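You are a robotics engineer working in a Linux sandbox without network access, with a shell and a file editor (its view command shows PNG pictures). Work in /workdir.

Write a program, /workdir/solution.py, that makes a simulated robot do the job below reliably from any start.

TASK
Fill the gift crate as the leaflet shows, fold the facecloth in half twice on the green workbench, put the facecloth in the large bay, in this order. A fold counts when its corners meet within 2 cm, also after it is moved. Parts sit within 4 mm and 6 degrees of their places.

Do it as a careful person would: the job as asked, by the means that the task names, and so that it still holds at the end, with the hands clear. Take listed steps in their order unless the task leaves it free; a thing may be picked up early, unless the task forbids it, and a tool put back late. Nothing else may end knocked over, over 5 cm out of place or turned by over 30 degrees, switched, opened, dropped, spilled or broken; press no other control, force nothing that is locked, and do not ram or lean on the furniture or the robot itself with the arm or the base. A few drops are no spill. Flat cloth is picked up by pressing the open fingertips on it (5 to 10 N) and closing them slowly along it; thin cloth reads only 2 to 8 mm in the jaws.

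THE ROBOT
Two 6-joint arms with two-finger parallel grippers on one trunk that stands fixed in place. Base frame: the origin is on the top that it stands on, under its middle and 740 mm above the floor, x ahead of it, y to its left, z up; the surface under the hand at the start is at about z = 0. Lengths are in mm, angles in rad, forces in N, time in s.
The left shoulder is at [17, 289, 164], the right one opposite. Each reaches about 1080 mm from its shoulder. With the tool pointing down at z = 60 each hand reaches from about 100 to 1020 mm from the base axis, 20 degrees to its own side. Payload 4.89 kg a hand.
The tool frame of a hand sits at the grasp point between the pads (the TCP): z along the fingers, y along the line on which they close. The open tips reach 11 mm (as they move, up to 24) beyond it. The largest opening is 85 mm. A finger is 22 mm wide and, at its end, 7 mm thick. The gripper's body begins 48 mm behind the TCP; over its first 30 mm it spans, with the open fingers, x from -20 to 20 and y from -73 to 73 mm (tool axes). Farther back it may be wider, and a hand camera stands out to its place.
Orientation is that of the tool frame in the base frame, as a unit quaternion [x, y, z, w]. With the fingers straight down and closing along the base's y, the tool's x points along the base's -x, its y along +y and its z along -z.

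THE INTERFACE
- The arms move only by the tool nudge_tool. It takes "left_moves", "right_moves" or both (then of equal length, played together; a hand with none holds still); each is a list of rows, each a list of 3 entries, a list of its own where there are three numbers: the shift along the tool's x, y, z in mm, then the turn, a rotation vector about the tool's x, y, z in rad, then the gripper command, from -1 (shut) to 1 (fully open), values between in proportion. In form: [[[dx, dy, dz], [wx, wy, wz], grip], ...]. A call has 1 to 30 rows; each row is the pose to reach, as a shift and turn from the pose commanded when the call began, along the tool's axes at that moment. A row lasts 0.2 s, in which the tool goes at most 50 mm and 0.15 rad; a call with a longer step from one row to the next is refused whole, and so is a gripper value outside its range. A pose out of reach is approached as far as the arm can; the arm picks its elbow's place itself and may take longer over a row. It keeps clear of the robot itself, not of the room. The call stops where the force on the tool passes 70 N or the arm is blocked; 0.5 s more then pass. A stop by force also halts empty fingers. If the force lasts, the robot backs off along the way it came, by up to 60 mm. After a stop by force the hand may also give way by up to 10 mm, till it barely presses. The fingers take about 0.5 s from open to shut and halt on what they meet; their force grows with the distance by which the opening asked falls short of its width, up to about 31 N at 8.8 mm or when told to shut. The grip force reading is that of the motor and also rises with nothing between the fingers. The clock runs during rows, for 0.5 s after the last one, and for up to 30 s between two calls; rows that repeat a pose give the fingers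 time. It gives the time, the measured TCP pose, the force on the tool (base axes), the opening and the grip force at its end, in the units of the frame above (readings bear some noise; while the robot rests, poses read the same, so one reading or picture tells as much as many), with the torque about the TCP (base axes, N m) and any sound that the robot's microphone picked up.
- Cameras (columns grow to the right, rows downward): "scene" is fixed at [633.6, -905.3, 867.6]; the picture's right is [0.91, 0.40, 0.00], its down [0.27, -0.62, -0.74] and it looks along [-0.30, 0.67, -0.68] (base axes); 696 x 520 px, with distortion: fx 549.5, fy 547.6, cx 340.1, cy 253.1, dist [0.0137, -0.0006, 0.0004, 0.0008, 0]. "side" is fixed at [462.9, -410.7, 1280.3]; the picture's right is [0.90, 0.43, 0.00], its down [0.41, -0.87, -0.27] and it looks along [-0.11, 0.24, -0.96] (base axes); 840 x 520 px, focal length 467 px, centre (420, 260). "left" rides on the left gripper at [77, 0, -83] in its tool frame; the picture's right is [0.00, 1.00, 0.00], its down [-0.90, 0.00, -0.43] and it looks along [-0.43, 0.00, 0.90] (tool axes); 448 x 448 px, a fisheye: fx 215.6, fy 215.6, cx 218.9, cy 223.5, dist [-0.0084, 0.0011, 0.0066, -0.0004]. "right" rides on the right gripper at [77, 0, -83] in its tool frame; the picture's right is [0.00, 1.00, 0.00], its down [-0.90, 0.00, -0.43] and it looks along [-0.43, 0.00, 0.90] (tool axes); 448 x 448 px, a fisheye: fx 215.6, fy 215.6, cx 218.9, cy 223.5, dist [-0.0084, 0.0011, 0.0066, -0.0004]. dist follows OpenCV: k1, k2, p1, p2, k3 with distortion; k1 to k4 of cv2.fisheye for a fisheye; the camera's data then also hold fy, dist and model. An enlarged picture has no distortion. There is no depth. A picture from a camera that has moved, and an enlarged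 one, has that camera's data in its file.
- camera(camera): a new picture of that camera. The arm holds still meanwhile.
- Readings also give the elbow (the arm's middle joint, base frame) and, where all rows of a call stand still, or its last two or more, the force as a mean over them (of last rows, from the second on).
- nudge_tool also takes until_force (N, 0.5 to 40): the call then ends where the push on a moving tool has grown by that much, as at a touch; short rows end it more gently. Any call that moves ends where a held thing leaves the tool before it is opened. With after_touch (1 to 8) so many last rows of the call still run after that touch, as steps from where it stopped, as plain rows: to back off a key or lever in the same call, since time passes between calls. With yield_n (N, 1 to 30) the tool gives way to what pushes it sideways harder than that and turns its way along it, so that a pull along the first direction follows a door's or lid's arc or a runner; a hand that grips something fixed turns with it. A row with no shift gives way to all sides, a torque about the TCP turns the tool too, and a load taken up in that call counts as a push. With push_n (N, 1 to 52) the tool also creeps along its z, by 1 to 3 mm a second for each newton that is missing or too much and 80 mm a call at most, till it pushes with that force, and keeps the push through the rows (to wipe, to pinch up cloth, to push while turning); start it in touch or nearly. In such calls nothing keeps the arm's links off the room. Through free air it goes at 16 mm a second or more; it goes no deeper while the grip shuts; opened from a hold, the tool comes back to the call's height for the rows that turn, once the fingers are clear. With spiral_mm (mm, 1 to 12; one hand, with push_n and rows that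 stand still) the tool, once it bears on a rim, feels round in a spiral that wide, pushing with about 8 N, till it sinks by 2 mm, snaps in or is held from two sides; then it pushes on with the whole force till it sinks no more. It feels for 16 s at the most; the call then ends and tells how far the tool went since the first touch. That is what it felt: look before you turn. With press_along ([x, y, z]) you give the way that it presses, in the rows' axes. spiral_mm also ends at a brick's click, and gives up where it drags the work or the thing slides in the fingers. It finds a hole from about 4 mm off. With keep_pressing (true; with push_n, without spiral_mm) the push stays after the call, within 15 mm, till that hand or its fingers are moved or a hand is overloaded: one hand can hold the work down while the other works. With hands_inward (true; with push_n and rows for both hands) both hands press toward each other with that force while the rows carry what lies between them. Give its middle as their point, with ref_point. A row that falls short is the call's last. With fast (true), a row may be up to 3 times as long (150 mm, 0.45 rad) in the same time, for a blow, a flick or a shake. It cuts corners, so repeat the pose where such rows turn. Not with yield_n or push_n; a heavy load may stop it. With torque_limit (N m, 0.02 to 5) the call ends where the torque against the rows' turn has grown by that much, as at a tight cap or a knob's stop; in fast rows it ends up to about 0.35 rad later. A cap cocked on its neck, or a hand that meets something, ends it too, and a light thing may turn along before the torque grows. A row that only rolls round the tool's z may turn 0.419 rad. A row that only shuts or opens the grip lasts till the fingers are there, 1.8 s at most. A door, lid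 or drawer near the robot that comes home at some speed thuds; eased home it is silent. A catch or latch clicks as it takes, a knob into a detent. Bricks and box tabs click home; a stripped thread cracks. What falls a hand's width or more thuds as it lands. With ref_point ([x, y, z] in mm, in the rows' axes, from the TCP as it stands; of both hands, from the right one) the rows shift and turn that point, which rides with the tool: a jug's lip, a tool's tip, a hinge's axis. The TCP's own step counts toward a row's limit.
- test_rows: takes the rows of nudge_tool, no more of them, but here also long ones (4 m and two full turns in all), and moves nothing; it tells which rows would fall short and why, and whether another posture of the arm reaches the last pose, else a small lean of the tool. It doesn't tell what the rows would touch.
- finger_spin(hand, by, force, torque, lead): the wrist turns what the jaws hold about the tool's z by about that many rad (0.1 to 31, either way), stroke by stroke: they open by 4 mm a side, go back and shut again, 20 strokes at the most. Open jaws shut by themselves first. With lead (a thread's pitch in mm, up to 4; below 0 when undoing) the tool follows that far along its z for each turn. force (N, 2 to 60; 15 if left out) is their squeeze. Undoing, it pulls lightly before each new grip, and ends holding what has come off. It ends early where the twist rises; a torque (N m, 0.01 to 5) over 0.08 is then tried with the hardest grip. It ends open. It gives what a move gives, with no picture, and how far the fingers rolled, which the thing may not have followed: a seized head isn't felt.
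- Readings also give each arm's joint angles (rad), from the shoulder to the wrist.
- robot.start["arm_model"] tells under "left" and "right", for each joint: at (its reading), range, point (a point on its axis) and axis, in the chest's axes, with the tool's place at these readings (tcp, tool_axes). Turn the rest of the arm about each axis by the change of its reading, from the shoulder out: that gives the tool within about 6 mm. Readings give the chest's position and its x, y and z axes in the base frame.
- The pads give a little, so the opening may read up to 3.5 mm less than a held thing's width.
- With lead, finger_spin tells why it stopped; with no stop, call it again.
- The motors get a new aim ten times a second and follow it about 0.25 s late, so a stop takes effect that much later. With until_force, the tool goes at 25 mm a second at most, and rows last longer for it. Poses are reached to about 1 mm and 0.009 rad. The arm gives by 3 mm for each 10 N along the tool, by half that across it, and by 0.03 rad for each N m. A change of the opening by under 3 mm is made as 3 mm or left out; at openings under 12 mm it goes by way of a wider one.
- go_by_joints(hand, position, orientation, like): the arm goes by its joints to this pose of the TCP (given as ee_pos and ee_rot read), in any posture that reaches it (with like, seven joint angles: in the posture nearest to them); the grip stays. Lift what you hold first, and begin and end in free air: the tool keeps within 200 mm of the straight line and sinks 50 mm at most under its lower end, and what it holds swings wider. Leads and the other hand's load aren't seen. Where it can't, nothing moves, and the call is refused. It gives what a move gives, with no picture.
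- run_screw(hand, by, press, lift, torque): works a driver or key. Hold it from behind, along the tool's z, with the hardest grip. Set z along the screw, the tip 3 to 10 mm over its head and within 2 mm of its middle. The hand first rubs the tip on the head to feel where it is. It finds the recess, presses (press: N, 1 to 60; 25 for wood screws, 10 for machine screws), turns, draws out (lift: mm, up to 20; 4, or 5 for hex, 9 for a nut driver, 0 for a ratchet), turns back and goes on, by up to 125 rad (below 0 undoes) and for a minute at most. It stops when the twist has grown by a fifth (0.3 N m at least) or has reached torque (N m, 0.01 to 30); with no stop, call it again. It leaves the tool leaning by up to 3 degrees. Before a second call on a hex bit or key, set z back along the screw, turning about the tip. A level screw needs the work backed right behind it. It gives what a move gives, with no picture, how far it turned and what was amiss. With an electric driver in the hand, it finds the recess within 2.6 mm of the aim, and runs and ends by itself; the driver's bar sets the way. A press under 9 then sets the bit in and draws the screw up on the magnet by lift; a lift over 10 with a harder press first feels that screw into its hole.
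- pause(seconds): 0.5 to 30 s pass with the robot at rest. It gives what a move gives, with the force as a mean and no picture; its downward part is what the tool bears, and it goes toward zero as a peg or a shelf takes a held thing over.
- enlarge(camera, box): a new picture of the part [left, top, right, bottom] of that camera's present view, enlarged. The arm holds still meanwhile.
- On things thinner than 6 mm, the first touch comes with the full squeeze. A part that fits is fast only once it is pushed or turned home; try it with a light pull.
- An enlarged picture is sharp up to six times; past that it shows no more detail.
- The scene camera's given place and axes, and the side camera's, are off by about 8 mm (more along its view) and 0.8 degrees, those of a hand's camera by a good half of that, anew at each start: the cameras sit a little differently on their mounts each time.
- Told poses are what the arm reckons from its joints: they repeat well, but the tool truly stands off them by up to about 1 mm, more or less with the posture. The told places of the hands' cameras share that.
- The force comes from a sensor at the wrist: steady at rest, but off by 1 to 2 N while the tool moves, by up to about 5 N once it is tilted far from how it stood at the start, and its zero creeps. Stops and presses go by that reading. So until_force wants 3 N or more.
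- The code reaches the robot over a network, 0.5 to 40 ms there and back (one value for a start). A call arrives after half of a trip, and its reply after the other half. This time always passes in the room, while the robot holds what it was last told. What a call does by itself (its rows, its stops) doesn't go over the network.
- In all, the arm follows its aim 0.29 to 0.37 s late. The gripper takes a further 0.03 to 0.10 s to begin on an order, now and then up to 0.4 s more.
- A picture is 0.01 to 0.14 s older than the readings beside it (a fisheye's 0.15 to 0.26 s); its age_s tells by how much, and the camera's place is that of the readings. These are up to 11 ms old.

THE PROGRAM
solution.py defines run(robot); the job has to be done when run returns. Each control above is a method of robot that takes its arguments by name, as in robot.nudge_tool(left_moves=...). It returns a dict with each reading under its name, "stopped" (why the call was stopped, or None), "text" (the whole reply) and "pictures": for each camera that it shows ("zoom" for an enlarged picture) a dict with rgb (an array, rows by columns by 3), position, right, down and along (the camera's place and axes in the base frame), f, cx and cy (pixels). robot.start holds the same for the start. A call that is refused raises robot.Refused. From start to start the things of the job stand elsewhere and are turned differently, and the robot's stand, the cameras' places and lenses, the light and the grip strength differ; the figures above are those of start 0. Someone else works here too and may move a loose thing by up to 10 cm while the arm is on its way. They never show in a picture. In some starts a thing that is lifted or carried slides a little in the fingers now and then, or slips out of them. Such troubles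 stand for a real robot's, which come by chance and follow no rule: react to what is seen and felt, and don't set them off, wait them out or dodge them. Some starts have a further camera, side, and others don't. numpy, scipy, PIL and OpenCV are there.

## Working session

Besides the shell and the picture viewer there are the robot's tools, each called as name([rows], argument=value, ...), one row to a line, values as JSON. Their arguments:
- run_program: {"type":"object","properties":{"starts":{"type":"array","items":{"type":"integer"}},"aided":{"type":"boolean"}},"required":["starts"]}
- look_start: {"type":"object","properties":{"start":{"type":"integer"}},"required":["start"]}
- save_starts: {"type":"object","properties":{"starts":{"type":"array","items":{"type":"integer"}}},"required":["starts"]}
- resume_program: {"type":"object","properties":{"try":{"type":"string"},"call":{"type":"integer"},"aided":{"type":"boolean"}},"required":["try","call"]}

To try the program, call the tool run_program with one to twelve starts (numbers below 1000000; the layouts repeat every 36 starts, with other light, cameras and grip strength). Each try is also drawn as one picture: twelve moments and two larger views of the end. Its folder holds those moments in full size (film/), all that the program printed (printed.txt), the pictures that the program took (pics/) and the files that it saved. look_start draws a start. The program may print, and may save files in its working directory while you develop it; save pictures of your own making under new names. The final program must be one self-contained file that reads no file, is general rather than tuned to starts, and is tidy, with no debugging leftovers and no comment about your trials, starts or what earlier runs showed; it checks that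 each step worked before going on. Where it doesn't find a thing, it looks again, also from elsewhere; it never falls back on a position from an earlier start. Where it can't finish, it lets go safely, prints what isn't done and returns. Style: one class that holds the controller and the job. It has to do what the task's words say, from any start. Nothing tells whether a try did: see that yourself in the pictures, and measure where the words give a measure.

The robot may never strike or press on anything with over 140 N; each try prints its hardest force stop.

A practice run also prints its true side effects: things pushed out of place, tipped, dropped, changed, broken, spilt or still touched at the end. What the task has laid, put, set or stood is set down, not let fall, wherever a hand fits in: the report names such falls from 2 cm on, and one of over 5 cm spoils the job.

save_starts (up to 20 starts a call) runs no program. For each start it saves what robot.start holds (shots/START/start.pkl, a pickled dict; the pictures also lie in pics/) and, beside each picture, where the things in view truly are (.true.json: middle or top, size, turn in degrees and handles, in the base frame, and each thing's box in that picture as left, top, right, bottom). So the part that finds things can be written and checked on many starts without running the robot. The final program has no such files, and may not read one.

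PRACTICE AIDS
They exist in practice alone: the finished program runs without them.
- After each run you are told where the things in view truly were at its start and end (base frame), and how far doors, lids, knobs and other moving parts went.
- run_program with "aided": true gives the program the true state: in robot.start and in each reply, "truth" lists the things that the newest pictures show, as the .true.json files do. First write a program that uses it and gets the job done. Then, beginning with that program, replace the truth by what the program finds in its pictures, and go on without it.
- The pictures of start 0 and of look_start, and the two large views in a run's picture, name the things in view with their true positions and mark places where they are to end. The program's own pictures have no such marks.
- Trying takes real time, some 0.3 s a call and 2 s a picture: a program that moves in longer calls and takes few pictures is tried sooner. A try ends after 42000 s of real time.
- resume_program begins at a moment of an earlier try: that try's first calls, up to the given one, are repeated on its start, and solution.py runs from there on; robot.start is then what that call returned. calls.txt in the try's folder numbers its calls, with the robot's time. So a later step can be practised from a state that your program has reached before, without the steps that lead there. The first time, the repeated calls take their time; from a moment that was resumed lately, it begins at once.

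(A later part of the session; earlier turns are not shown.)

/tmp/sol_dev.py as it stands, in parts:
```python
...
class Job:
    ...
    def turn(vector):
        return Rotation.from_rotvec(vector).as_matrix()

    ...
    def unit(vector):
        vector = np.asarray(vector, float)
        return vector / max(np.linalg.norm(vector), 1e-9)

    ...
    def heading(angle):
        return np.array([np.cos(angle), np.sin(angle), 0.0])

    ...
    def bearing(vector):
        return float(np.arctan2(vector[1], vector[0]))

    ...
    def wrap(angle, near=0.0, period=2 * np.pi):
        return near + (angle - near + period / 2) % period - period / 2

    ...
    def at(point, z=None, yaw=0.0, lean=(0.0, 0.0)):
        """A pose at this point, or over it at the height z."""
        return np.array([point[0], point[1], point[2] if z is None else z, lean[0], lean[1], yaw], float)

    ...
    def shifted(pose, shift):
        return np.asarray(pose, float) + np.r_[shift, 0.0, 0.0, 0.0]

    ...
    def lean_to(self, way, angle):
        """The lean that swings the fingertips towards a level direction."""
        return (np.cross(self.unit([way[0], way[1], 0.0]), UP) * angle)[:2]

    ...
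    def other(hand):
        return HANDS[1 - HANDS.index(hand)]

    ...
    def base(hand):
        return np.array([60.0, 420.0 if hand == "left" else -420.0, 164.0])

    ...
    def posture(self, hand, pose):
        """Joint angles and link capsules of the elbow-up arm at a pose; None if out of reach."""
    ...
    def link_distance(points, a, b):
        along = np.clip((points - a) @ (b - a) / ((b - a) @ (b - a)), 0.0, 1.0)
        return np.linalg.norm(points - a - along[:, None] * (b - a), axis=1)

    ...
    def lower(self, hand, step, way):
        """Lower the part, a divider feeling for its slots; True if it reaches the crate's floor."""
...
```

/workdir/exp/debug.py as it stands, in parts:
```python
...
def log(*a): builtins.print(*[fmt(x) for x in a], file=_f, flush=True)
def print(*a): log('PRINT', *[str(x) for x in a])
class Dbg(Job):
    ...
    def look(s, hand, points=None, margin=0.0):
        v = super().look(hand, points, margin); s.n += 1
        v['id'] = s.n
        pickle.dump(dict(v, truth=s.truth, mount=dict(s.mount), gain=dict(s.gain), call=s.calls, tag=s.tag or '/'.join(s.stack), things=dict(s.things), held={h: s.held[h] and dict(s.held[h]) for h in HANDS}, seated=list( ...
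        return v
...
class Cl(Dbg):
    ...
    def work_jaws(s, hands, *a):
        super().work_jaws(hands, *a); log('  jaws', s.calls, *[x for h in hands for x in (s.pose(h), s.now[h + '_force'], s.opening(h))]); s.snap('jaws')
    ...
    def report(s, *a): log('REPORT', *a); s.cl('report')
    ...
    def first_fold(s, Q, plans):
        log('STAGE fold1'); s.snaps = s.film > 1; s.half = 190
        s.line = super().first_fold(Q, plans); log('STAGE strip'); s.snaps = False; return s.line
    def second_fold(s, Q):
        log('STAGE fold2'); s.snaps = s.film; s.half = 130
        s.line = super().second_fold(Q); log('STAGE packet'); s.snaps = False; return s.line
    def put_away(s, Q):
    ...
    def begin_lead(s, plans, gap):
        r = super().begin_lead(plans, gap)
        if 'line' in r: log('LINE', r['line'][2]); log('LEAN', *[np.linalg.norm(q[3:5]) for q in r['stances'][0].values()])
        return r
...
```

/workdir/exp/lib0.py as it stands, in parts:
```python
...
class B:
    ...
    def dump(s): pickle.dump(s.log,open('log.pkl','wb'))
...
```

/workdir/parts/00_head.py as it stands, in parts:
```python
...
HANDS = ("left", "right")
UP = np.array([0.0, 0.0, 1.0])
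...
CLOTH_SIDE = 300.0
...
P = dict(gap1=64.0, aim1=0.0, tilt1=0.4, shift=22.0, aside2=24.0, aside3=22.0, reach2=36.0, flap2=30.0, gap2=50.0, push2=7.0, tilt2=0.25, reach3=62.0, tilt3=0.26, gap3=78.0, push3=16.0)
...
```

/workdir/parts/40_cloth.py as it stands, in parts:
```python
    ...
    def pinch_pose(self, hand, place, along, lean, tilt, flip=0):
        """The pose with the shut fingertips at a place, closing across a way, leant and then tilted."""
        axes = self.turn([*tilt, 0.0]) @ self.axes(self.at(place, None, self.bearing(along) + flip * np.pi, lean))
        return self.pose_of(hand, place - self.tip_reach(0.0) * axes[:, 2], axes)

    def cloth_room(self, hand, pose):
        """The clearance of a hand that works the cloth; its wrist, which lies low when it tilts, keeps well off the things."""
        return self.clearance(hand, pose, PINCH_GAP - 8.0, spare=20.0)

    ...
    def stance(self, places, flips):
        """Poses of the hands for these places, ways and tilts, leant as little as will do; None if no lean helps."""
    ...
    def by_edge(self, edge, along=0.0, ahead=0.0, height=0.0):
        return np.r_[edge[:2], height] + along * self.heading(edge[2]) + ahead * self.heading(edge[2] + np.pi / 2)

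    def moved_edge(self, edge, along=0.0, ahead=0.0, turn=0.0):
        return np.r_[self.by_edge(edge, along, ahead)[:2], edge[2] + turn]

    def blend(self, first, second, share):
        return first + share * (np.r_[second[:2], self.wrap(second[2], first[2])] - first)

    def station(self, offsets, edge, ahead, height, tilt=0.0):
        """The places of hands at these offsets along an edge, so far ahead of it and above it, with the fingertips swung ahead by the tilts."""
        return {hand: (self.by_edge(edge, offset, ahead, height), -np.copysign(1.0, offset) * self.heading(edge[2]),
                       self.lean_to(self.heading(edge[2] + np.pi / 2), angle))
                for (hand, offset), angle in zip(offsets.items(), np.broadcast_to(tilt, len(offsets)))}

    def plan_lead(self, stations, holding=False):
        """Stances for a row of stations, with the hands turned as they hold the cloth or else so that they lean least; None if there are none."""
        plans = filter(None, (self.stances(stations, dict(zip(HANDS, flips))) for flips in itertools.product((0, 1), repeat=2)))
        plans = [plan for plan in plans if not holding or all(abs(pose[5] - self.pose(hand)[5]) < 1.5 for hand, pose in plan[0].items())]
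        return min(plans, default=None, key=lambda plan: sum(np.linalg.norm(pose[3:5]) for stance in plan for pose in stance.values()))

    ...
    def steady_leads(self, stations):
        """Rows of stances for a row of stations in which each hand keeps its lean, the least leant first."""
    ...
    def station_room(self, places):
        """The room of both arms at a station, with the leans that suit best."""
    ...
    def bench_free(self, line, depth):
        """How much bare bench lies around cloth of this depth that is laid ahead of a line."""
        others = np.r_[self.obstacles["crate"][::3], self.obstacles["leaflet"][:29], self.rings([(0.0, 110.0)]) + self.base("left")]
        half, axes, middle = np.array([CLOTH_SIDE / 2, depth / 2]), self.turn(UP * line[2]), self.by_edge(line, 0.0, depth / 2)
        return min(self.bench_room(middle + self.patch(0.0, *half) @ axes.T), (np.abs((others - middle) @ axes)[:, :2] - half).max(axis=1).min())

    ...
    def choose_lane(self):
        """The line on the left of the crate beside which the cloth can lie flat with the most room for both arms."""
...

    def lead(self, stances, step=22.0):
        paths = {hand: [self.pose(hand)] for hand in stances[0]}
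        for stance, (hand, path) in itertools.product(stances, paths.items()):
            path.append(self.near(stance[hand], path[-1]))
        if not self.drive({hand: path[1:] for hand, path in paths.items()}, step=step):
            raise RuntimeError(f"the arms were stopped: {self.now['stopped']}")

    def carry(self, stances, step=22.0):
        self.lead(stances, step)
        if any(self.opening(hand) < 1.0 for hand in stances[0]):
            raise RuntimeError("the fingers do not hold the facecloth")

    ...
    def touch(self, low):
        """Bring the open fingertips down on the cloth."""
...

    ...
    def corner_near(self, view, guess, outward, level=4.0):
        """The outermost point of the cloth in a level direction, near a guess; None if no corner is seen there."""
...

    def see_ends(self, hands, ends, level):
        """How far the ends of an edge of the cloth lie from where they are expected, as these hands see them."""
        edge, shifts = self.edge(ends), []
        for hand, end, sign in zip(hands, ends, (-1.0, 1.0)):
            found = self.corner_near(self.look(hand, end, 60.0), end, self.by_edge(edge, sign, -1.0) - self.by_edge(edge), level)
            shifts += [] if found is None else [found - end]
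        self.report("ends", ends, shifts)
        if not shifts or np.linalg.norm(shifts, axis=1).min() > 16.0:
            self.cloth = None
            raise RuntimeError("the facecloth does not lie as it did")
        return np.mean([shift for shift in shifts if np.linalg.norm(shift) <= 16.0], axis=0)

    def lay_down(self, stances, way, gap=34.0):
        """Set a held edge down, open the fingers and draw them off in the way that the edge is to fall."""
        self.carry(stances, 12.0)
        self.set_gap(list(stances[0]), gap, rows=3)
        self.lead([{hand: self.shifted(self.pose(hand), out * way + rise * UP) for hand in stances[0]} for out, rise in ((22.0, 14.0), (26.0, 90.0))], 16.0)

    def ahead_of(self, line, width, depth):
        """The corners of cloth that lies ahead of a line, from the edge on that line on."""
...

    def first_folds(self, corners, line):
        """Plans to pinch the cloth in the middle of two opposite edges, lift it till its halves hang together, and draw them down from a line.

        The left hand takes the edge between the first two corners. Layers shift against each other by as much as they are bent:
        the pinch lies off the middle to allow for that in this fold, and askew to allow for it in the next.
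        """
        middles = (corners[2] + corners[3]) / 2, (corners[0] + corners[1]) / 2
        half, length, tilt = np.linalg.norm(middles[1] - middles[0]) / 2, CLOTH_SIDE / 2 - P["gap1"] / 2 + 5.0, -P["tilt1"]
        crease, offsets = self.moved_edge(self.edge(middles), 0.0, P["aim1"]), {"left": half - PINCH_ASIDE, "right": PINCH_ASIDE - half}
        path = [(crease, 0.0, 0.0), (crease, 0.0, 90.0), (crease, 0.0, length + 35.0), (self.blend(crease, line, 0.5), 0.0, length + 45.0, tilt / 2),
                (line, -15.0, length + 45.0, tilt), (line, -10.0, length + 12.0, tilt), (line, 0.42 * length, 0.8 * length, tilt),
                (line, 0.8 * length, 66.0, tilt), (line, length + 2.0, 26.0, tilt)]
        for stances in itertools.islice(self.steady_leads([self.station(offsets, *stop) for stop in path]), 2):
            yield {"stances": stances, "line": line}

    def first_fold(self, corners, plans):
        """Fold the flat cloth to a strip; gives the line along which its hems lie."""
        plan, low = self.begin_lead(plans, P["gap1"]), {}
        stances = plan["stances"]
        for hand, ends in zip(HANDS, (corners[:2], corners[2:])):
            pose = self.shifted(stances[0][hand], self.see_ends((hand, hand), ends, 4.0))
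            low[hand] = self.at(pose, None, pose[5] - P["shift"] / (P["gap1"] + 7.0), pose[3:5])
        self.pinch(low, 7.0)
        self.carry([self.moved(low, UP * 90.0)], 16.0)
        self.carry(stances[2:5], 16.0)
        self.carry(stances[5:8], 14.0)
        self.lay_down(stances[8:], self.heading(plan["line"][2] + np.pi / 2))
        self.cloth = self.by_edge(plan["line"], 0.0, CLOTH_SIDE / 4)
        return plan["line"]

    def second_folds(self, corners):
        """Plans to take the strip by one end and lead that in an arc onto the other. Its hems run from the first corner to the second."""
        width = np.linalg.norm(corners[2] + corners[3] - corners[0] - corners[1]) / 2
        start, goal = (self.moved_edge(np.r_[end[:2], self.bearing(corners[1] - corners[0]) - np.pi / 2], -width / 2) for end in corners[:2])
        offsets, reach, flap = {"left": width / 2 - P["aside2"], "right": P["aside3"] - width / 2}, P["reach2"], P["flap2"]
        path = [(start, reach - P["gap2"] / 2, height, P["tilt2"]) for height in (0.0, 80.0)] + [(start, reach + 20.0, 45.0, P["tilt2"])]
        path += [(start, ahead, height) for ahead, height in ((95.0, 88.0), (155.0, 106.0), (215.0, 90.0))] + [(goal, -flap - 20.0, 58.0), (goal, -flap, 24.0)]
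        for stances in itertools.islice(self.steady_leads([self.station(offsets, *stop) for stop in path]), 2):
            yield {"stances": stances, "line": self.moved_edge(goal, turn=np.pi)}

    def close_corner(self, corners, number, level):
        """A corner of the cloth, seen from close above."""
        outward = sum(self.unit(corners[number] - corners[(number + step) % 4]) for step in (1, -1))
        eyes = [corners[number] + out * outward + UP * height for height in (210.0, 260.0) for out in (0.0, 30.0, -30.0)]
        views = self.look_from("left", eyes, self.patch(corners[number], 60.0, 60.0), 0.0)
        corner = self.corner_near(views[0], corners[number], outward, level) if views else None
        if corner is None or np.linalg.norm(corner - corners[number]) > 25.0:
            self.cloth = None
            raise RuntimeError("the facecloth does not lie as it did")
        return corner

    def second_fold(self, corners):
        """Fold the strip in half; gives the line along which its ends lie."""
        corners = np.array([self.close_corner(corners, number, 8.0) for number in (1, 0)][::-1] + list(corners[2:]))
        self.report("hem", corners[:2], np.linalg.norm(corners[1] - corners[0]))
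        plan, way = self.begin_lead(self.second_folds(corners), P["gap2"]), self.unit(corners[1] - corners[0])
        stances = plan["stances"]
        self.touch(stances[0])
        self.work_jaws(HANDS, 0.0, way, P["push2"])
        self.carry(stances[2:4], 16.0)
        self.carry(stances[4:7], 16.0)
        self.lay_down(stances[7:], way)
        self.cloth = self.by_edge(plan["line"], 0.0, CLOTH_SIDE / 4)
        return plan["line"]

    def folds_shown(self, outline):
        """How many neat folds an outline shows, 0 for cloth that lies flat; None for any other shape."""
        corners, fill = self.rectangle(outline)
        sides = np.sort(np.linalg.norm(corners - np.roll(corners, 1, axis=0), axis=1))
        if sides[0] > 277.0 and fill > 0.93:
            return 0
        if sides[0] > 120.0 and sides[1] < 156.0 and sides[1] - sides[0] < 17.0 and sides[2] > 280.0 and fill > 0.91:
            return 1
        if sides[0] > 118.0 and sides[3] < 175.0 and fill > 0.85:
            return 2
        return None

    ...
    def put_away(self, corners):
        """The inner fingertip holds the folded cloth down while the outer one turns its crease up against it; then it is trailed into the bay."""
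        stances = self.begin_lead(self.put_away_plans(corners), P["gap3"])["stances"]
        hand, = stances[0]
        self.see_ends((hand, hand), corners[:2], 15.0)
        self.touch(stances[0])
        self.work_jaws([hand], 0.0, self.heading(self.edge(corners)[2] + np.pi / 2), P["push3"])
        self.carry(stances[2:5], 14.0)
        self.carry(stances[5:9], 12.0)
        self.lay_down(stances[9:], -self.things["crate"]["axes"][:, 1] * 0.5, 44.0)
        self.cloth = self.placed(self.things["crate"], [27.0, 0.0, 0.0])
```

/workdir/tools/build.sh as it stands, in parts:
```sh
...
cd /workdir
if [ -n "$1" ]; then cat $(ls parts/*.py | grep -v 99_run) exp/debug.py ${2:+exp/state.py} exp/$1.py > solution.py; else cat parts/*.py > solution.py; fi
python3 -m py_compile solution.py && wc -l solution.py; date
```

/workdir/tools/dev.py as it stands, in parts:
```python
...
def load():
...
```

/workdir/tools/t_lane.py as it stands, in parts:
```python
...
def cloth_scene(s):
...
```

```bash
cd /workdir; cat tools/t_k.py; cat tools/sum.py; cat tools/res.py; cat tools/var.py; cat tools/fake.py | head -80
```

```text
from t_lane import *
import pickle,os,itertools
for s in map(int,sys.argv[1:]):
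    j=cloth_scene(s)
    if j is None: continue
    t0=time.time(); j.lane=pickle.load(open('/tmp/lane%d.pkl'%s,'rb')) if os.path.exists('/tmp/lane%d.pkl'%s) else j.choose_lane(); out=[]
    F=np.roll(j.ahead_of(j.lane,300,300),-2,0); cy=j.things['crate']['place'][1]
    print(s,j.lane.round(1),round(cy))
    for h in (1.8,2.1,2.4,2.7,3.0):
        row=[]
        for x in (390,420,450,480):
          for y in (260,290,320,350):
            line=j.moved_edge(np.array([x,cy+y,h]),0,-75)
            if j.bench_free(line,150)<10: continue
            Q=j.ahead_of(line,300,143)
            sides=[sd for sd in (1,-1) if any(j.second_folds(Q,sd))]
            if not sides: continue
            tilt=next((t for t in (0.8,0.6,0.4,0.01) if any(j.fold_plans(F,line,64,(t,t)))),-1)
            row.append('%d,%d%s%.1f'%(x,y,''.join('+' if sd>0 else '-' for sd in sides),tilt))
        print('  h',h,*row,flush=True)
# sum.py runprefix [v] : terse cloth summary; offsets (along toward tail, across toward left/hem) of B, C, D from A
import sys,re,json,glob,itertools,numpy as np
V=len(sys.argv)>2
for run in sorted(glob.glob('/workdir/runs/%s*'%sys.argv[1]),key=lambda r:int(r.split('start')[1].split('_')[0])):
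    out=[run.split('start')[1]+':']; stage=None; a=0; L=open(run+'/log.txt').read().split('\n'); pairs=order=None; hang=[]
    for i,l in enumerate(L):
        if l.startswith('LINE'): a=float(l.split()[1])
        if l.startswith('PARAM'): out.append(re.sub(r"[{}' ]|\.0\b",'',l[6:]))
        if l.startswith('STAGE'): stage=l.split()[1]
        if l.startswith('RECT') and stage in (None,'spread','flat'): out.append(l.split()[-1])
        if l.startswith('PRINT') or 'Error' in l and not l.startswith(' ') or 'MOVED' in l or l.startswith('SOUND'): out.append('!'+l[:70])
        if l.startswith('END'): out.append('t'+l.split()[2])
        if not l.startswith('CLOTH'): continue
        K=np.array(json.loads(re.search(r'\[\[.*\]\]',l).group(0)),float); al=np.array([np.sin(a),-np.cos(a),0]); ac=-np.array([np.cos(a),np.sin(a),0])
        if l.startswith('CLOTH snap') and stage in ('fold2','away'): hang.append((stage,l.split()[2],K))
        if l.startswith('CLOTH see') and stage in ('strip','packet','bay'):
            r=L[i+1] if L[i+1].startswith('RECT') else ''; sides=re.findall(r'\[[^\[\]]*\]',r)[-1:] ; sides=' '.join('%d'%x for x in json.loads(sides[0])) if sides else ''
            if stage=='strip':
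                k=max(range(4),key=lambda k:K[k,2]+K[(k+1)%4,2]-1000*(np.linalg.norm(K[k]-K[(k+1)%4])<200)); pairs=[(k,(k-1)%4),((k+1)%4,(k+2)%4)]; pairs.sort(key=lambda p:K[p[0]]@ac)
                out.append('\n   T-B '+' '.join('(%d,%d)'%((K[t]-K[b])@al,(K[t]-K[b])@ac) for t,b in pairs)+' [%s]'%sides)
            else:
                if stage=='packet':
                    if pairs is None: o=np.argsort(K[:,2]); order=list(o)
                    else: lo,hi=sorted(pairs,key=lambda p:K[p[0],2]+K[p[1],2]); order=[lo[0],lo[1],hi[1],hi[0]]
                if order is None: order=list(np.argsort(K[:,2]))
                if stage=='packet':
                    top=[h[2] for h in hang if h[0]=='fold2' and h[2][:,2].min()>8]
                    out+=['| hang '+','.join('%d'%(H[order[0],2]-H[k,2]) for k in order[1:]) for H in top]
                D=K[order]-K[order[0]]
                out.append('| %s %s MAX %d [%s]'%(stage,' '.join('(%d,%d)'%(d@al,d@ac) for d in D[1:]),max(np.hypot(*(p-q)[:2]) for p,q in itertools.combinations(K,2)),sides))
                if V: out+=['\n      %s %s z%s'%(t,' '.join('(%d,%d)'%(d@al,d@ac) for d in (H[order]-H[order[0]])[1:]),H[order,2].astype(int)) for st,t,H in hang]+['\n   ']
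                hang=[]
    print(*out)
# res.py run:statecall[:resumecall][:k=v,k=v] ...  -> exp/state.py (chosen by the time of the resumed call)
import sys,pickle,zlib,base64,os,numpy as np
sys.path.insert(0,'/workdir/tools')
from truth import start
out=[]
for a in sys.argv[1:]:
    f=a.split(':'); run='/workdir/runs/'+f[0]; calls=[int(x) for x in f[1:] if x.isdigit()]; par={k:float(v) for x in f[1:] if '=' in x for k,v in (y.split('=') for y in x.split(','))}
    st=pickle.load(open(run+'/state%03d.pkl'%calls[0],'rb'))
    s0=pickle.load(open(run+'/start.pkl','rb')) if os.path.exists(run+'/start.pkl') else start(int(run.split('start')[1].split('_')[0]))
    st['start']={'arm_model':s0['arm_model'],'pictures':{h:dict(s0['pictures'][h],rgb=np.zeros((448,448,3),np.uint8)) for h in ('left','right')}}
    st['calls']=calls[-1]; t=[float(l.split()[1]) for l in open(run+'/calls.txt') if l.split()[0]==str(calls[-1])][0]
    out.append((t,base64.b64encode(zlib.compress(pickle.dumps(st))).decode(),par))
open('/workdir/exp/state.py','w').write('\nSTATES = %r\n'%out)
# var.py "start:k=v,k=v" ...  -> exp/state.py
import sys; sys.path.insert(0,'/workdir/tools')
from truth import truth
V=[]
for a in sys.argv[1:]:
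    s,_,kv=a.partition(':'); c=truth(int(s)%36)['pine gift crate'][0]['centre']
    V.append((c[0],c[1],{k:float(v) for k,v in (x.split('=') for x in kv.split(',') if x)}))
open('/workdir/exp/state.py','w').write('\nVARIANTS = %r\n'%V)
# a kinematic stand-in robot for catching python errors in the cloth code: fake.py start
from t_lane import *
import importlib.util, traceback, pickle
from scipy.spatial.transform import Rotation as R
class Fake:
    class Refused(Exception): pass
    def __init__(f, j): f.j = j; f.st = {k: v for k, v in j.now.items() if k not in ('pictures', 'truth')}
    def test_rows(f, **k): return {'text': 'every row is in reach'}
    def nudge_tool(f, **k):
        for h in ('left', 'right'):
            if h + '_moves' in k:
                rows = k[h + '_moves']; assert 1 <= len(rows) <= 30
                last = np.zeros(3); lr = R.identity()
                for r in rows:
                    assert np.linalg.norm(np.array(r[0]) - last) <= 50.01, 'step'; assert (lr.inv() * R.from_rotvec(r[1])).magnitude() <= .1501, 'turn'; last = np.array(r[0]); lr = R.from_rotvec(r[1])
                A = R.from_quat(f.st[h + '_ee_rot']); r = rows[-1]
                f.st[h + '_ee_pos'] = list(np.array(f.st[h + '_ee_pos']) + A.apply(r[0])); f.st[h + '_ee_rot'] = list((A * R.from_rotvec(r[1])).as_quat()); f.st[h + '_finger_gap'] = max(6., (r[2] + 1) * 42.5)
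                f.st['time_s'] += .1 * len(rows)
        return dict(f.st, stopped=None, text='')
def outl(Q):
    return np.concatenate([np.linspace(a, b, int(np.linalg.norm(b - a) / 2), endpoint=False) for a, b in zip(Q, np.roll(Q, -1, 0))])
if __name__ == '__main__':
    if len(sys.argv) > 2:
        spec = importlib.util.spec_from_file_location('solution', '/workdir/solution.py'); S = importlib.util.module_from_spec(spec); spec.loader.exec_module(S)
    s = int(sys.argv[1]); j0 = cloth_scene(s); cls = getattr(S, 'Re', S.Job); j = cls.__new__(cls); j.__dict__.update(j0.__dict__); j.robot = Fake(j0); j.now = dict(j.robot.st)
    S._f = sys.stdout if len(sys.argv) > 2 else open('/dev/null', 'w'); j.calls = 0; j.n = 0; j.depth = 0; j.stack = []; j.truth = []; j.snap = lambda *a: None
    j.lane = pickle.load(open('/tmp/lane%d.pkl' % s, 'rb')); j.see_ends = lambda *a: np.zeros(3); seq = []
    heap = outl(j.ahead_of(j.moved_edge(j.lane, 0, 60, .3), 170, 150))
    def see(*a, **k):
        seq.append(1); n = len(seq)
        if n < 5: return heap
        if n == 5: return outl(j.ahead_of(j.lane, 296, 296))
        return outl(j.ahead_of(j.line, *((296, 142) if n == 6 else (146, 146))))
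    j.see_cloth = see
    if cls is S.Job:
        f = j.fold
        def fold(*a): j.line = f(*a); return j.line
        j.fold = fold
    t0 = time.time(); line = j.fold_cloth(); print('folded', len(seq), time.time() - t0)
    j.put_away(j.facing(see(), j.heading(line[2] + np.pi / 2))); print('away', j.now['time_s'])
    j.gap['left'] = 0.0
    j.let_cloth_go(); print(j.pose('left'))
```

```bash
cd /workdir; cp parts/40_cloth.py exp/40_cloth_047.txt; python3 - <<'EOF'
s=open('parts/40_cloth.py').read()
a=s.index('    def see_ends(self'); b=s.index('    def lay_down(self')
s=s[:a]+'''    def see_ends(self, hands, ends, level, within):
        """The ends of an edge of the cloth, as these hands see them near where they are expected; one that is hidden goes by the other."""
        edge, shifts = self.edge(ends), []
        for hand, end, sign in zip(hands, ends, (-1.0, 1.0)):
            found = self.corner_near(self.look(hand, end, 60.0), end, self.by_edge(edge, sign, -1.0) - self.by_edge(edge), level)
            shifts.append(None if found is None or np.linalg.norm(found - end) > within else found - end)
        self.report("ends", ends, shifts)
        seen = [shift for shift in shifts if shift is not None]
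        if not seen:
            self.cloth = None
            raise RuntimeError("the facecloth does not lie as it did")
        return ends + [seen[0] if shift is None else shift for shift in shifts]

'''+s[b:]
a=s.index('    def first_folds(self'); b=s.index('    def close_corner(self')
s=s[:a]+'''    def first_folds(self, corners, line):
        """Plans to lift the cloth by the edge between its first two corners, lay its lower half down from a line and bring the edge back to that."""
        start, hanging, reach = self.edge(corners), CLOTH_SIDE - P["reach1"], P["reach1"] - P["gap1"] / 2
        taken, taut = ({"left": -half, "right": half} for half in (np.linalg.norm(corners[1] - corners[0]) / 2 - P["aside1"], CLOTH_SIDE / 2 - P["aside1"] - 2.0))
        path = [(start, reach, 0.0, P["tilt1"]), (start, reach, 90.0, P["tilt1"]), (self.blend(start, line, 0.33), 10.0, 190.0), (self.blend(start, line, 0.67), 0.0, 270.0)]
        down = [(-15.0, hanging + 55.0), (-20.0, hanging + 6.0), (80.0, hanging - 38.0), (130.0, hanging - 95.0), (135.0, hanging - 145.0), (100.0, 88.0),
                (P["flap1"] + 25.0, 53.0, P["tilt4"] / 2), (P["flap1"], P["high1"], P["tilt4"])]
        stances = self.plan_lead([self.station(taken, *stop) for stop in path] + [self.station(taut, line, *stop) for stop in down])
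        if stances:
            yield {"stances": stances, "line": line}

    def first_fold(self, corners, plans):
        """Fold the cloth to a strip; gives the corners of its lower hem.

        The upper hem is laid a little towards the near end: in the second fold it lies inside, and gains on the lower one.
        """
        plan = self.begin_lead(plans, P["gap1"])
        stances, line = plan["stances"], plan["line"]
        shifts = self.see_ends(HANDS, corners[:2], 4.0, 16.0) - corners[:2]
        self.touch({hand: self.shifted(stances[0][hand], shift) for hand, shift in zip(HANDS, shifts)})
        self.work_jaws(HANDS, 0.0, self.heading(self.edge(corners)[2] + np.pi / 2), P["push1"])
        self.carry(stances[1:2])
        self.carry(stances[2:5])
        self.carry(stances[5:10], 16.0)
        ends = self.see_ends(HANDS, self.ahead_of(line, CLOTH_SIDE, 0.0)[:2], 4.0, 45.0)
        hem = self.moved_edge(self.edge(ends), -P["shift"])
        swing = self.wrap(hem[2] - line[2])
        self.lay_down([{hand: self.at(self.by_edge(hem) + self.turn(UP * swing) @ (pose[:3] - self.by_edge(line)), None, pose[5] + swing, pose[3:5])
                        for hand, pose in stance.items()} for stance in stances[10:]], self.heading(hem[2] - np.pi / 2))
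        self.cloth = self.by_edge(hem, 0.0, CLOTH_SIDE / 4)
        return ends

    def second_folds(self, corners, gain):
        """Plans to lead the far end of the strip in an arc onto its near end, where the upper layer stands out by a gain. Its hems run from the first corner to the second."""
        width = np.linalg.norm(corners[2] + corners[3] - corners[0] - corners[1]) / 2
        goal, start = (self.moved_edge(np.r_[end[:2], self.bearing(corners[1] - corners[0]) + np.pi / 2], width / 2) for end in corners[:2])
        offsets, reach, flap = {"left": width / 2 - P["aside3"], "right": P["aside2"] - width / 2}, P["reach2"], P["flap2"] + gain
        path = [(start, reach - P["gap2"] / 2, height, P["tilt2"]) for height in (0.0, 80.0)] + [(start, reach + 20.0, 45.0, P["tilt2"])]
        path += [(start, ahead, height) for ahead, height in ((95.0, 88.0), (155.0, 106.0), (215.0, 90.0))] + [(goal, -flap - 20.0, 58.0), (goal, -flap, 24.0)]
        for stances in itertools.islice(self.steady_leads([self.station(offsets, *stop) for stop in path]), 2):
            yield {"stances": stances, "line": self.moved_edge(goal, turn=np.pi)}

'''+s[b:]
a=s.index('    def second_fold(self'); b=s.index('    def folds_shown(self')
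s=s[:a]+'''    def second_fold(self, corners, lower):
        """Fold the strip in half, given the corners of its lower hem; gives the line along which its ends lie."""
        corners = np.array([self.close_corner(corners, number, 8.0) for number in (0, 1)] + list(corners[2:]))
        way = self.unit(corners[0] - corners[1])
        self.report("hem", corners[:2], np.linalg.norm(corners[1] - corners[0]), (corners[:2] - lower) @ way, (corners[:2] - lower) @ np.cross(UP, way))
        plan = self.begin_lead(self.second_folds(corners, float(np.clip((corners[0] - lower[0]) @ way, 0.0, 22.0))), P["gap2"])
        stances = plan["stances"]
        self.touch(stances[0])
        self.work_jaws(HANDS, 0.0, way, P["push2"])
        self.carry(stances[2:4], 16.0)
        self.carry(stances[4:7], 16.0)
        self.lay_down(stances[7:], way)
        self.cloth = self.by_edge(plan["line"], 0.0, CLOTH_SIDE / 4)
        return plan["line"]

'''+s[b:]
s=s.replace('self.see_ends((hand, hand), corners[:2], 15.0)','self.see_ends((hand, hand), corners[:2], 15.0, 16.0)')
open('parts/40_cloth.py','w').write(s)
s=open('parts/00_head.py').read()
import re
s=re.sub(r'P = dict\(.*\)','P = dict(gap1=50.0, reach1=38.0, aside1=24.0, tilt1=0.1, push1=7.0, flap1=24.0, high1=18.0, tilt4=0.2, shift=11.0, aside2=24.0, aside3=22.0, reach2=36.0, flap2=19.0, gap2=50.0, push2=7.0, tilt2=0.25, reach3=62.0, tilt3=0.26, gap3=78.0, push3=16.0)',s)
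open('parts/00_head.py','w').write(s)
s=open('exp/debug.py').read()
s=s.replace("s.line = super().first_fold(Q, plans); log('STAGE strip'); s.snaps = False; return s.line","s.lower = super().first_fold(Q, plans); log('STAGE strip'); s.snaps = False; return s.lower")
s=s.replace("def second_fold(s, Q):","def second_fold(s, Q, *a):").replace("super().second_fold(Q);","super().second_fold(Q, *a);")
open('exp/debug.py','w').write(s)
EOF
cat tools/t_lane.py; cat tools/lanes.sh; ls /tmp/lane*.pkl | wc -l; cat tools/build.sh
```

```text
from t_plan import *
def cloth_scene(s):
    j=scene(s)
    if 'leaflet' not in j.things: return None
    for n in j.loose(): j.note(n,None)
    j.seated=list(S.STEPS); j.note('crate',j.things['crate'])
    wb=truth(s)['green workbench'][0]['top']; j.bench=cv2.convexHull(j.patch(np.array(wb),395,595)[:,:2].astype(np.float32))[:,0]
    return j
def rect(j,line,d,a=0): return np.array([j.by_edge(line,x,y) for x,y in ((-150,a),(150,a),(150,d),(-150,d))])
if __name__=='__main__':
  for s in map(int,sys.argv[1:]):
    j=cloth_scene(s)
    if j is None: continue
    t0=time.time(); j.choose_places(); t1=time.time()-t0; out=[]
    for a in (-117,117):
        out.append(int(bool(j.plan_lead([j.lane_station(j.lane,252,a,h) for h in (0,90)]+j.spread_path(j.lane,252)))))
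    F=rect(j,j.lane,300); f1=[(lambda st:st and round(st[-2]['left'][3:5]@np.cross(S.UP,j.heading(j.lane[2]))[:2],1))(j.plan_first_fold(np.roll(F,1,0)+a*j.heading(j.lane[2]))) for a in (0,)]
    c=j.things['crate']['place']; out.append(int(j.lane[1]-c[1]))
    S2=np.array([j.by_edge(j.lane,x,y) for x,y in ((-70,300),(-70,0),(75,0),(75,300))]); S2=S2-60*j.heading(j.lane[2]); f2=j.plan_second_fold(np.concatenate([np.linspace(a,b,50) for a,b in zip(S2,np.roll(S2,-1,0))]),S2)
    print(s,j.lane.round(1),'spread',out,'f1',f1,'f2',f2 and [f2[k]['left'][3:5].round(1) for k in (0,-2)],'%.0f'%t1,flush=True)
#!/bin/bash
cd /workdir/tools; export OMP_NUM_THREADS=1 OPENBLAS_NUM_THREADS=1
python3 ${1:-t_lane.py} $(seq 0 17) > /tmp/a.txt 2>&1 & python3 ${1:-t_lane.py} $(seq 18 35) > /tmp/b.txt 2>&1; wait; cat /tmp/a.txt /tmp/b.txt | sed 's/  */ /g; s/np.float64//g; s/[(),]//g'
28
#!/bin/bash
# build.sh [experiment [state]]  -> solution.py
cd /workdir
if [ -n "$1" ]; then cat $(ls parts/*.py | grep -v 99_run) exp/debug.py ${2:+exp/state.py} exp/$1.py > solution.py; else cat parts/*.py > solution.py; fi
python3 -m py_compile solution.py && wc -l solution.py; date
```

```bash
cd /workdir; python3 - <<'EOF'
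s=open('parts/40_cloth.py').read()
a=s.index('    def lead(self, stances')
s=s[:a]+'''    def strip_lines(self):
        """Lines on the left of the crate beside which the cloth, folded once, can lie and be folded again; the least lean first."""
        options = []
        for x, angle in itertools.product(np.arange(380.0, 560.0, 20.0), (0.0, -0.2, -0.4, -0.6, -0.8)):
            lines = [np.array([x, self.things["crate"]["place"][1] + y, angle]) for y in np.arange(130.0, 340.0, 5.0)]
            for line in [line for line in lines if self.bench_free(line, CLOTH_SIDE / 2) > 26.0][:7:3]:
                room = min(self.station_room(self.station({"left": 50.0, "right": -50.0}, self.moved_edge(line, along, CLOTH_SIDE / 4, np.pi / 2), 0.0, height))
                           for along, height in ((CLOTH_SIDE / 2, 0.0), (15.0 - CLOTH_SIDE / 2, 22.0)))
                options.append((min(room, 40.0) - np.linalg.norm(line[:2] - self.base("right")[:2]) / 40.0, line))
        for _, line in sorted(options, key=lambda option: -option[0])[:16]:
            if all(any(self.second_folds(self.ahead_of(self.moved_edge(line, -5.0, ahead), CLOTH_SIDE + 11.0, 143.0), 11.0)) for ahead in (-8.0, 14.0)):
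                yield line

'''+s[a:]
open('parts/40_cloth.py','w').write(s)
EOF
tools/build.sh; cat > tools/t_m.py <<'EOF'
from t_lane import *
import pickle,os,itertools
for s in map(int,sys.argv[1:]):
    j=cloth_scene(s)
    if j is None: continue
    t0=time.time()
    if not os.path.exists('/tmp/lane%d.pkl'%s): pickle.dump(j.choose_lane(),open('/tmp/lane%d.pkl'%s,'wb'))
    j.lane=pickle.load(open('/tmp/lane%d.pkl'%s,'rb')); cy=j.things['crate']['place'][1]
    F=np.roll(j.ahead_of(j.lane,300,300),1,0); out=[]
    for l in itertools.islice(j.strip_lines(),3):
        p=next(j.first_folds(F,l),None); q=next(j.second_folds(j.ahead_of(l,311,143),11))
        out.append('(%d,%d,%.1f) f1 %s f2 %s'%(l[0],l[1]-cy,l[2],p and '%.2f/%.2f'%tuple(np.linalg.norm(p['stances'][k]['right'][3:5]) for k in (0,-1)),'%.2f/%.2f'%tuple(np.linalg.norm(q['stances'][-1][h][3:5]) for h in S.HANDS)))
        if p: break
    print(s,round(cy),j.lane.round(1),*out,'%.0fs'%(time.time()-t0),flush=True)
EOF
timeout 570 tools/lanes.sh t_m.py
```

```text
2010 solution.py
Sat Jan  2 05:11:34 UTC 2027
0 -50 [440. 145. -0.2] 4s
1 6 [440. 246. -0.4] 4s
2 -31 [400. 174. -0.4] 3s
3 -109 [400. 161. -0.6] 440305-0.8 f1 0.61/0.20 f2 0.45/0.00 6s
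4 58 [460. 263. -0.2] 4s
Traceback most recent call last:
 File "/workdir/tools/t_m.py" line 11 in <module>
 p=nextj.first_foldsFlNone; q=nextj.second_foldsj.ahead_ofl31114311
 ~~~~^^^^^^^^^^^^^^^^^^^^^^^^^^^^^^^^^^^^^^^^^^
StopIteration
18 7 [460. 222. -0.2] 460215-0.2 f1 0.10/0.20 f2 0.00/0.30 6s
19 -7 [460. 218. -0.2] 480260-0.4 f1 None f2 0.00/0.30 500285-0.6 f1 None f2 0.15/0.30 480245-0.4 f1 None f2 0.15/0.15 11s
22 -60 [420. 180. -0.4] 440280-0.6 f1 None f2 0.30/0.15 460280-0.6 f1 None f2 0.15/0.30 420265-0.6 f1 None f2 0.30/0.15 12s
23 40 [440. 235. -0.2] 4s
24 -10 [480. 165. 0.] 4801750.0 f1 0.10/0.20 f2 0.00/0.30 7s
Traceback most recent call last:
 File "/workdir/tools/t_m.py" line 11 in <module>
 p=nextj.first_foldsFlNone; q=nextj.second_foldsj.ahead_ofl31114311
 ~~~~^^^^^^^^^^^^^^^^^^^^^^^^^^^^^^^^^^^^^^^^^^
StopIteration
```

```bash
cd /workdir; cat tools/t_k3.py; cat tools/t_plan.py; grep -n "leaflet" parts/*.py | cut -c1-190
```

```text
from t_lane import *
import pickle,os,itertools
s=int(sys.argv[1]); j=cloth_scene(s); cy=j.things['crate']['place'][1]
def why(hand,q):
    P=j.posture(hand,q)
    if P is None: return 'reach'
    best=(j.cloth_room(hand,q)+.01,'box')
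    for n,cl in j.obstacles.items():
        for k,(a,b,r) in enumerate(P['links']):
            best=min(best,(j.link_distance(cl,a,b).min()-r-(20 if k>2 else 0),("".join(map(str,n)))[:4]+str(k)))
    return '%d%s'%best
def probe(stations):
    for hand in ('right',):
        for lean in (0,.15,.3):
            for flip in (0,1):
                poses=[j.pinch_pose(hand,p,a,j.lean_to(a,lean),t,flip) for p,a,t in (st[hand] for st in stations)]
                if np.abs(np.diff(poses,axis=0)[:,5]).max()<np.pi: print(' ',hand[0],lean,flip,*[why(hand,q) for q in poses[:1]+poses[4:5]+poses[-1:]],end=';')
    print()
    return iter(())
j.steady_leads=probe
for x,y,h in eval(sys.argv[2]):
    line=j.moved_edge(np.array([x,cy+y,h]),0,-75); Q=j.ahead_of(line,300,143); print(x,y,h,'free %d'%j.bench_free(line,150))
    for sd in (1,-1): list(j.second_folds(Q,sd))
from dev import *
import time
def scene(s):
    j=job(s); T=truth(s)
    for k in (s%36,s%36+36):
        if k<40:
            for n,l in truth(k).items(): 
                if len(l)>len(T.get(n,[])): T[n]=l
    for n,l in T.items():
        for i,t in enumerate(l):
            if n.split()[0] in ('facecloth','green','large','board'): continue
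            th=tthing(j,t)
            if th['kind'] in S.BOTTLES and t['tilt']>45: th['axes']=j.turn([0,0,np.radians(t['yaw'])])@j.turn([np.pi/2,0,0])
            j.note(th['kind'] if th['kind'] in('crate','leaflet') else f"{th['kind']} {i}",th)
    return j
if __name__=='__main__':
  for s in range(36):
    j=scene(s); t0=time.time()
    if 'leaflet' not in j.things: print(s,'no leaflet'); continue
    r={n:round(j.plan_pick(n)['room']) for n in j.loose()}
    out=[]
    def fake(shift,j=j):
        o=j.travel; 
        def stop(h,p,gap=None): out.append((shift[:2].tolist(),h,p.round(1).tolist())); raise KeyError
        j.travel=stop; return S.Job.slide_leaflet(j,shift)
    j.slide_leaflet=fake
    try: j.make_room(j.loose())
    except KeyError: pass
    if min(r.values())<8: print(s,{k:v for k,v in r.items() if v<8},out,'%.0fs'%(time.time()-t0),flush=True)
parts/00_head.py:45:# The leaflet's steps: each part with its place in the crate, x towards the large bay, and its turn.
parts/25_fit.py:56:        if kind == "leaflet":
parts/27_find.py:30:    def find_leaflet(self, views):
parts/27_find.py:41:        return self.search_level("leaflet", views, ((60.0, 400.0), (-330.0, 260.0)), probes)
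parts/27_find.py:92:        """Whether a part could be where it seems to be: on the bench, and not just drawn on the leaflet."""
parts/27_find.py:94:                and not self.inside(self.things["leaflet"], thing["place"] * [1.0, 1.0, 0.0] + UP * 20.0, -2.0))
parts/30_scene.py:12:        if kind == "leaflet":
parts/30_scene.py:45:        """A crate or leaflet set flat on the bench."""
parts/30_scene.py:64:        """Find crate and leaflet from high above, from one place after another."""
parts/30_scene.py:72:            for name, find in (("crate", self.find_crate), ("leaflet", self.find_leaflet)):
parts/30_scene.py:76:            if "crate" in self.things and "leaflet" in self.things:
parts/30_scene.py:78:        raise RuntimeError("the crate and the leaflet were not both found")
parts/30_scene.py:108:    def measure_leaflet(self, hand):
parts/30_scene.py:110:            leaflet = self.things["leaflet"]
parts/30_scene.py:111:            eyes = [self.placed(leaflet, [x, y, 560.0]) for x in (260.0, 340.0) for y in (0.0, 100.0, -100.0)]
parts/30_scene.py:112:            views = self.look_from(hand, eyes, self.corners(leaflet), 25.0 if reach else 130.0)
parts/30_scene.py:113:            leaflet = self.fit(leaflet, views, reach, SLACK_COARSE) if reach or not views else self.find_leaflet(views)
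parts/30_scene.py:114:            if leaflet["support"] > 0.5:
parts/30_scene.py:115:                self.note("leaflet", self.levelled(self.fit(self.levelled(leaflet), views, 12.0, SLACK_LEVEL)))
parts/30_scene.py:149:                if name not in ("crate", "leaflet") and kind in (None, thing["kind"])]
parts/35_parts.py:372:    # ------------------------------------------------------------------ the leaflet
parts/35_parts.py:375:        """Slide the leaflet aside if it stands in the way of an arm that has to take these parts."""
parts/35_parts.py:376:        leaflet, cloud = self.things["leaflet"], self.obstacles["leaflet"]
parts/35_parts.py:378:        self.note("leaflet", None)
parts/35_parts.py:380:        self.note("leaflet", leaflet)
parts/35_parts.py:386:            if (cdist(arms[:, :3], cloud + shift) - arms[:, 3:]).min() > 14.0 and self.leaflet_fits(np.array(shift)):
parts/35_parts.py:387:                if self.slide_leaflet(np.array(shift)):
parts/35_parts.py:390:    def leaflet_fits(self, shift):
parts/35_parts.py:391:        """Whether the leaflet's foot meets nothing on its way."""
parts/35_parts.py:392:        leaflet = self.things["leaflet"]
parts/35_parts.py:393:        others = np.concatenate([cloud for name, cloud in self.obstacles.items() if name != "leaflet"])
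parts/35_parts.py:396:            local = (others[others[:, 2] < 45.0] - leaflet["place"] - share * shift) @ leaflet["axes"]
parts/35_parts.py:401:    def slide_leaflet(self, shift):
parts/35_parts.py:402:        """Take the leaflet by its top edge and slide it over the bench. False if neither hand can."""
parts/35_parts.py:403:        leaflet, best = self.things["leaflet"], (-np.inf, None)
parts/35_parts.py:410:            pose = self.grip_pose(hand, leaflet, grip)
parts/35_parts.py:412:            self.note("leaflet", dict(leaflet, place=leaflet["place"] + shift))
parts/35_parts.py:414:            self.note("leaflet", leaflet)
parts/35_parts.py:427:        self.note("leaflet", dict(leaflet, place=leaflet["place"] + self.pose(hand)[:3] * [1, 1, 0] - pose[:3] * [1, 1, 0]))
parts/35_parts.py:430:        self.measure_leaflet(hand)
parts/40_cloth.py:224:        others = np.r_[self.obstacles["crate"][::3], self.obstacles["leaflet"][:29], self.rings([(0.0, 110.0)]) + self.base("left")]
parts/90_job.py:11:        self.measure_leaflet("left")
parts/90_job.py:17:        home = self.things["leaflet"]["place"]
parts/90_job.py:21:        shift = (home - self.things["leaflet"]["place"]) * [1.0, 1.0, 0.0]
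parts/90_job.py:23:            self.slide_leaflet(shift)
```

```bash
cd /workdir; cat > tools/t_m3.py <<'EOF'
from t_lane import *
import pickle,os,itertools
def why(j,hand,q):
    P=j.posture(hand,q)
    if P is None: return -999,'reach'
    best=(j.cloth_room(hand,q)+.01,'box')
    for n,cl in j.obstacles.items():
        for k,(a,b,r) in enumerate(P['links']):
            best=min(best,(j.link_distance(cl,a,b).min()-r-(20 if k>2 else 0),("".join(map(str,n)))[:4]+str(k)))
    return best
for s in map(int,sys.argv[1:]):
    j=cloth_scene(s); cy=j.things['crate']['place'][1]; res=[]
    def probe(stations):
        out={}
        for hand in S.HANDS:
            best=None
            for lean in (0,.15,.3,.45,-.15):
                for flip in (0,1):
                    poses=[j.pinch_pose(hand,p,a,j.lean_to(a,lean),t,flip) for p,a,t in (stations[k][hand] for k in (0,4,-1))]
                    w=[why(j,hand,q) for q in poses]; m=min(x[0] for x in w)
                    if best is None or m>best[0]+1: best=(m,lean,flip,w)
            out[hand]=best
        probe.out=out; return iter(())
    j.steady_leads=probe
    for x,a in itertools.product(np.arange(380,560,30.),(0,-.2,-.4,-.6,-.8)):
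        L=[np.array([x,cy+y,a]) for y in np.arange(130,340,5.)]
        for l in [l for l in L if j.bench_free(l,150)>26][:4:3]:
            list(j.second_folds(j.ahead_of(l,311,143),11)); o=probe.out; res.append((min(o[h][0] for h in o),l,o))
    res.sort(key=lambda r:-r[0]); print(s,round(cy),j.things['leaflet']['place'].round(),j.things['crate']['place'].round())
    for m,l,o in res[:3]: print('  ',int(l[0]),int(l[1]-cy),l[2],*['%s %.2f %d %s'%(h[0],o[h][1],o[h][2],' '.join('%d%s'%x for x in o[h][3])) for h in o])
EOF
cd tools; export OMP_NUM_THREADS=1; (python3 t_m3.py 0 1 2 > /tmp/a.txt &  python3 t_m3.py 4 23 5 > /tmp/b.txt; wait); cat /tmp/a.txt /tmp/b.txt; sed -n 1,43p ../parts/30_scene.py
```

```text
0 -50 [ 212. -105.    0.] [515. -50.   0.]
   380 265 -0.6 l 0.00 0 34box 102box 73box r 0.00 0 10leaf0 70mast2 19mast2
   380 290 -0.8 l 0.00 0 34box 102box 73box r 0.00 1 10box 63mast2 9mast2
   410 290 -0.8 l 0.00 0 34box 102box 73box r 0.00 0 7leaf0 59leaf0 20mast2
1 6 [236. -42.   0.] [558.   6.   0.]
   380 280 -0.8 l 0.00 0 34box 102box 73box r -0.15 0 2leaf0 46leaf0 11mast0
   410 285 -0.8 l 0.00 0 34box 102box 73box r 0.00 0 2leaf0 50leaf0 14mast2
   380 265 -0.6 l 0.00 0 34box 102box 73box r 0.00 0 4blue7 51leaf7 0mast2
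2 -31 [189. -76.   0.] [516. -31.   0.]
   380 285 -0.8 l 0.00 0 34box 102box 73box r 0.00 1 0leaf0 47leaf0 8mast2
   410 280 -0.8 l 0.00 0 34box 102box 73box r 0.15 1 -4leaf0 48leaf0 14mast2
   380 255 -0.6 l 0.00 0 34box 102box 73box r 0.00 0 -7leaf0 50leaf0 18mast2
4 58 [235.  39.   0.] [554.  58.   0.]
   470 290 -0.8 l -0.15 0 30leaf0 62leaf0 38leaf0 r 0.30 0 0box 51leaf0 17mast0
   440 290 -0.8 l 0.00 0 31leaf0 58leaf0 36leaf0 r 0.15 0 -3blue7 45leaf0 0leaf2
   410 250 -0.6 l 0.00 0 34box 71leaf0 44leaf0 r 0.00 0 -4leaf0 54mast2 7mast2
23 40 [185. -14.   0.] [490.  40.   0.]
   380 225 -0.4 l 0.15 0 30box 34leaf1 34leaf0 r 0.15 0 8leaf0 60mast2 13mast2
   380 240 -0.4 l 0.15 0 30box 32leaf1 36leaf0 r 0.15 0 4leaf0 54mast2 9mast2
   380 190 -0.2 l 0.30 0 26box 32leaf1 24leaf0 r 0.15 1 2leaf0 73mast2 5leaf5

    # ------------------------------------------------------------------ knowing the scene

    def surface(self, kind):
        """Points all over a thing, in its own frame."""
        def grid(*spans):
            return np.array(list(itertools.product(*spans)))

        if kind == "crate":
            points = grid(np.linspace(-1.0, 1.0, 43), np.linspace(-1.0, 1.0, 44), (10.0, 25.0, CRATE_RIM)) * [*CRATE_HALF[:2], 1.0]
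            return points[np.any(np.abs(points[:, :2]) > np.array(CRATE_HALF[:2]) - 7.0, axis=1)]
        if kind == "leaflet":
            return np.array([[x, y, z] for x, z in np.linspace(*LEAFLET_FACE, 21) for y in np.linspace(-LEAFLET_HALF, LEAFLET_HALF, 29)])
        if kind in DIVIDERS:
            length, thickness, height = DIVIDERS[kind]
            return grid(np.linspace(-length, length, int(length / 3)), (-thickness, thickness), np.linspace(-height, height, 5))
        radius, shoulder, neck, cap_radius, height = BOTTLES[kind]
        levels = np.linspace(0.0, height, 14)
        return self.rings(zip(levels - height / 2, np.interp(levels, (shoulder, neck), (radius, cap_radius))))[::2]

    def note(self, name, thing):
        """Remember where a thing is, or with None that it is there no more."""
        if thing is None:
            self.things.pop(name, None)
            self.obstacles.pop(name, None)
            return
        self.things[name] = thing
        self.obstacles[name] = self.placed(thing, self.surface(thing["kind"]))
        if name == "crate":
            for step in self.seated:
                self.obstacles[step] = self.placed(self.goal(step), self.surface(step[0]))

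    def goal(self, step, lift=0.0):
        """A part at its place in the crate, or so much above it."""
        kind, x, y, yaw = step
        half_height = DIVIDERS[kind][2] if kind in DIVIDERS else BOTTLES[kind][4] / 2
        crate = self.things["crate"]
        return self.thing(kind, self.placed(crate, [x, y, CRATE_FLOOR + half_height + lift]), crate["axes"] @ self.turn(UP * yaw))

    @staticmethod
    def patch(middle, half_x, half_y):
        return np.array([[x, y, 0.0] for x in (-half_x, 0.0, half_x) for y in (-half_y, 0.0, half_y)]) + middle
Traceback (most recent call last):
  File "/workdir/tools/t_m3.py", line 12, in <module>
    j=cloth_scene(s); cy=j.things['crate']['place'][1]; res=[]
                         ^^^^^^^^
AttributeError: 'NoneType' object has no attribute 'things'
```

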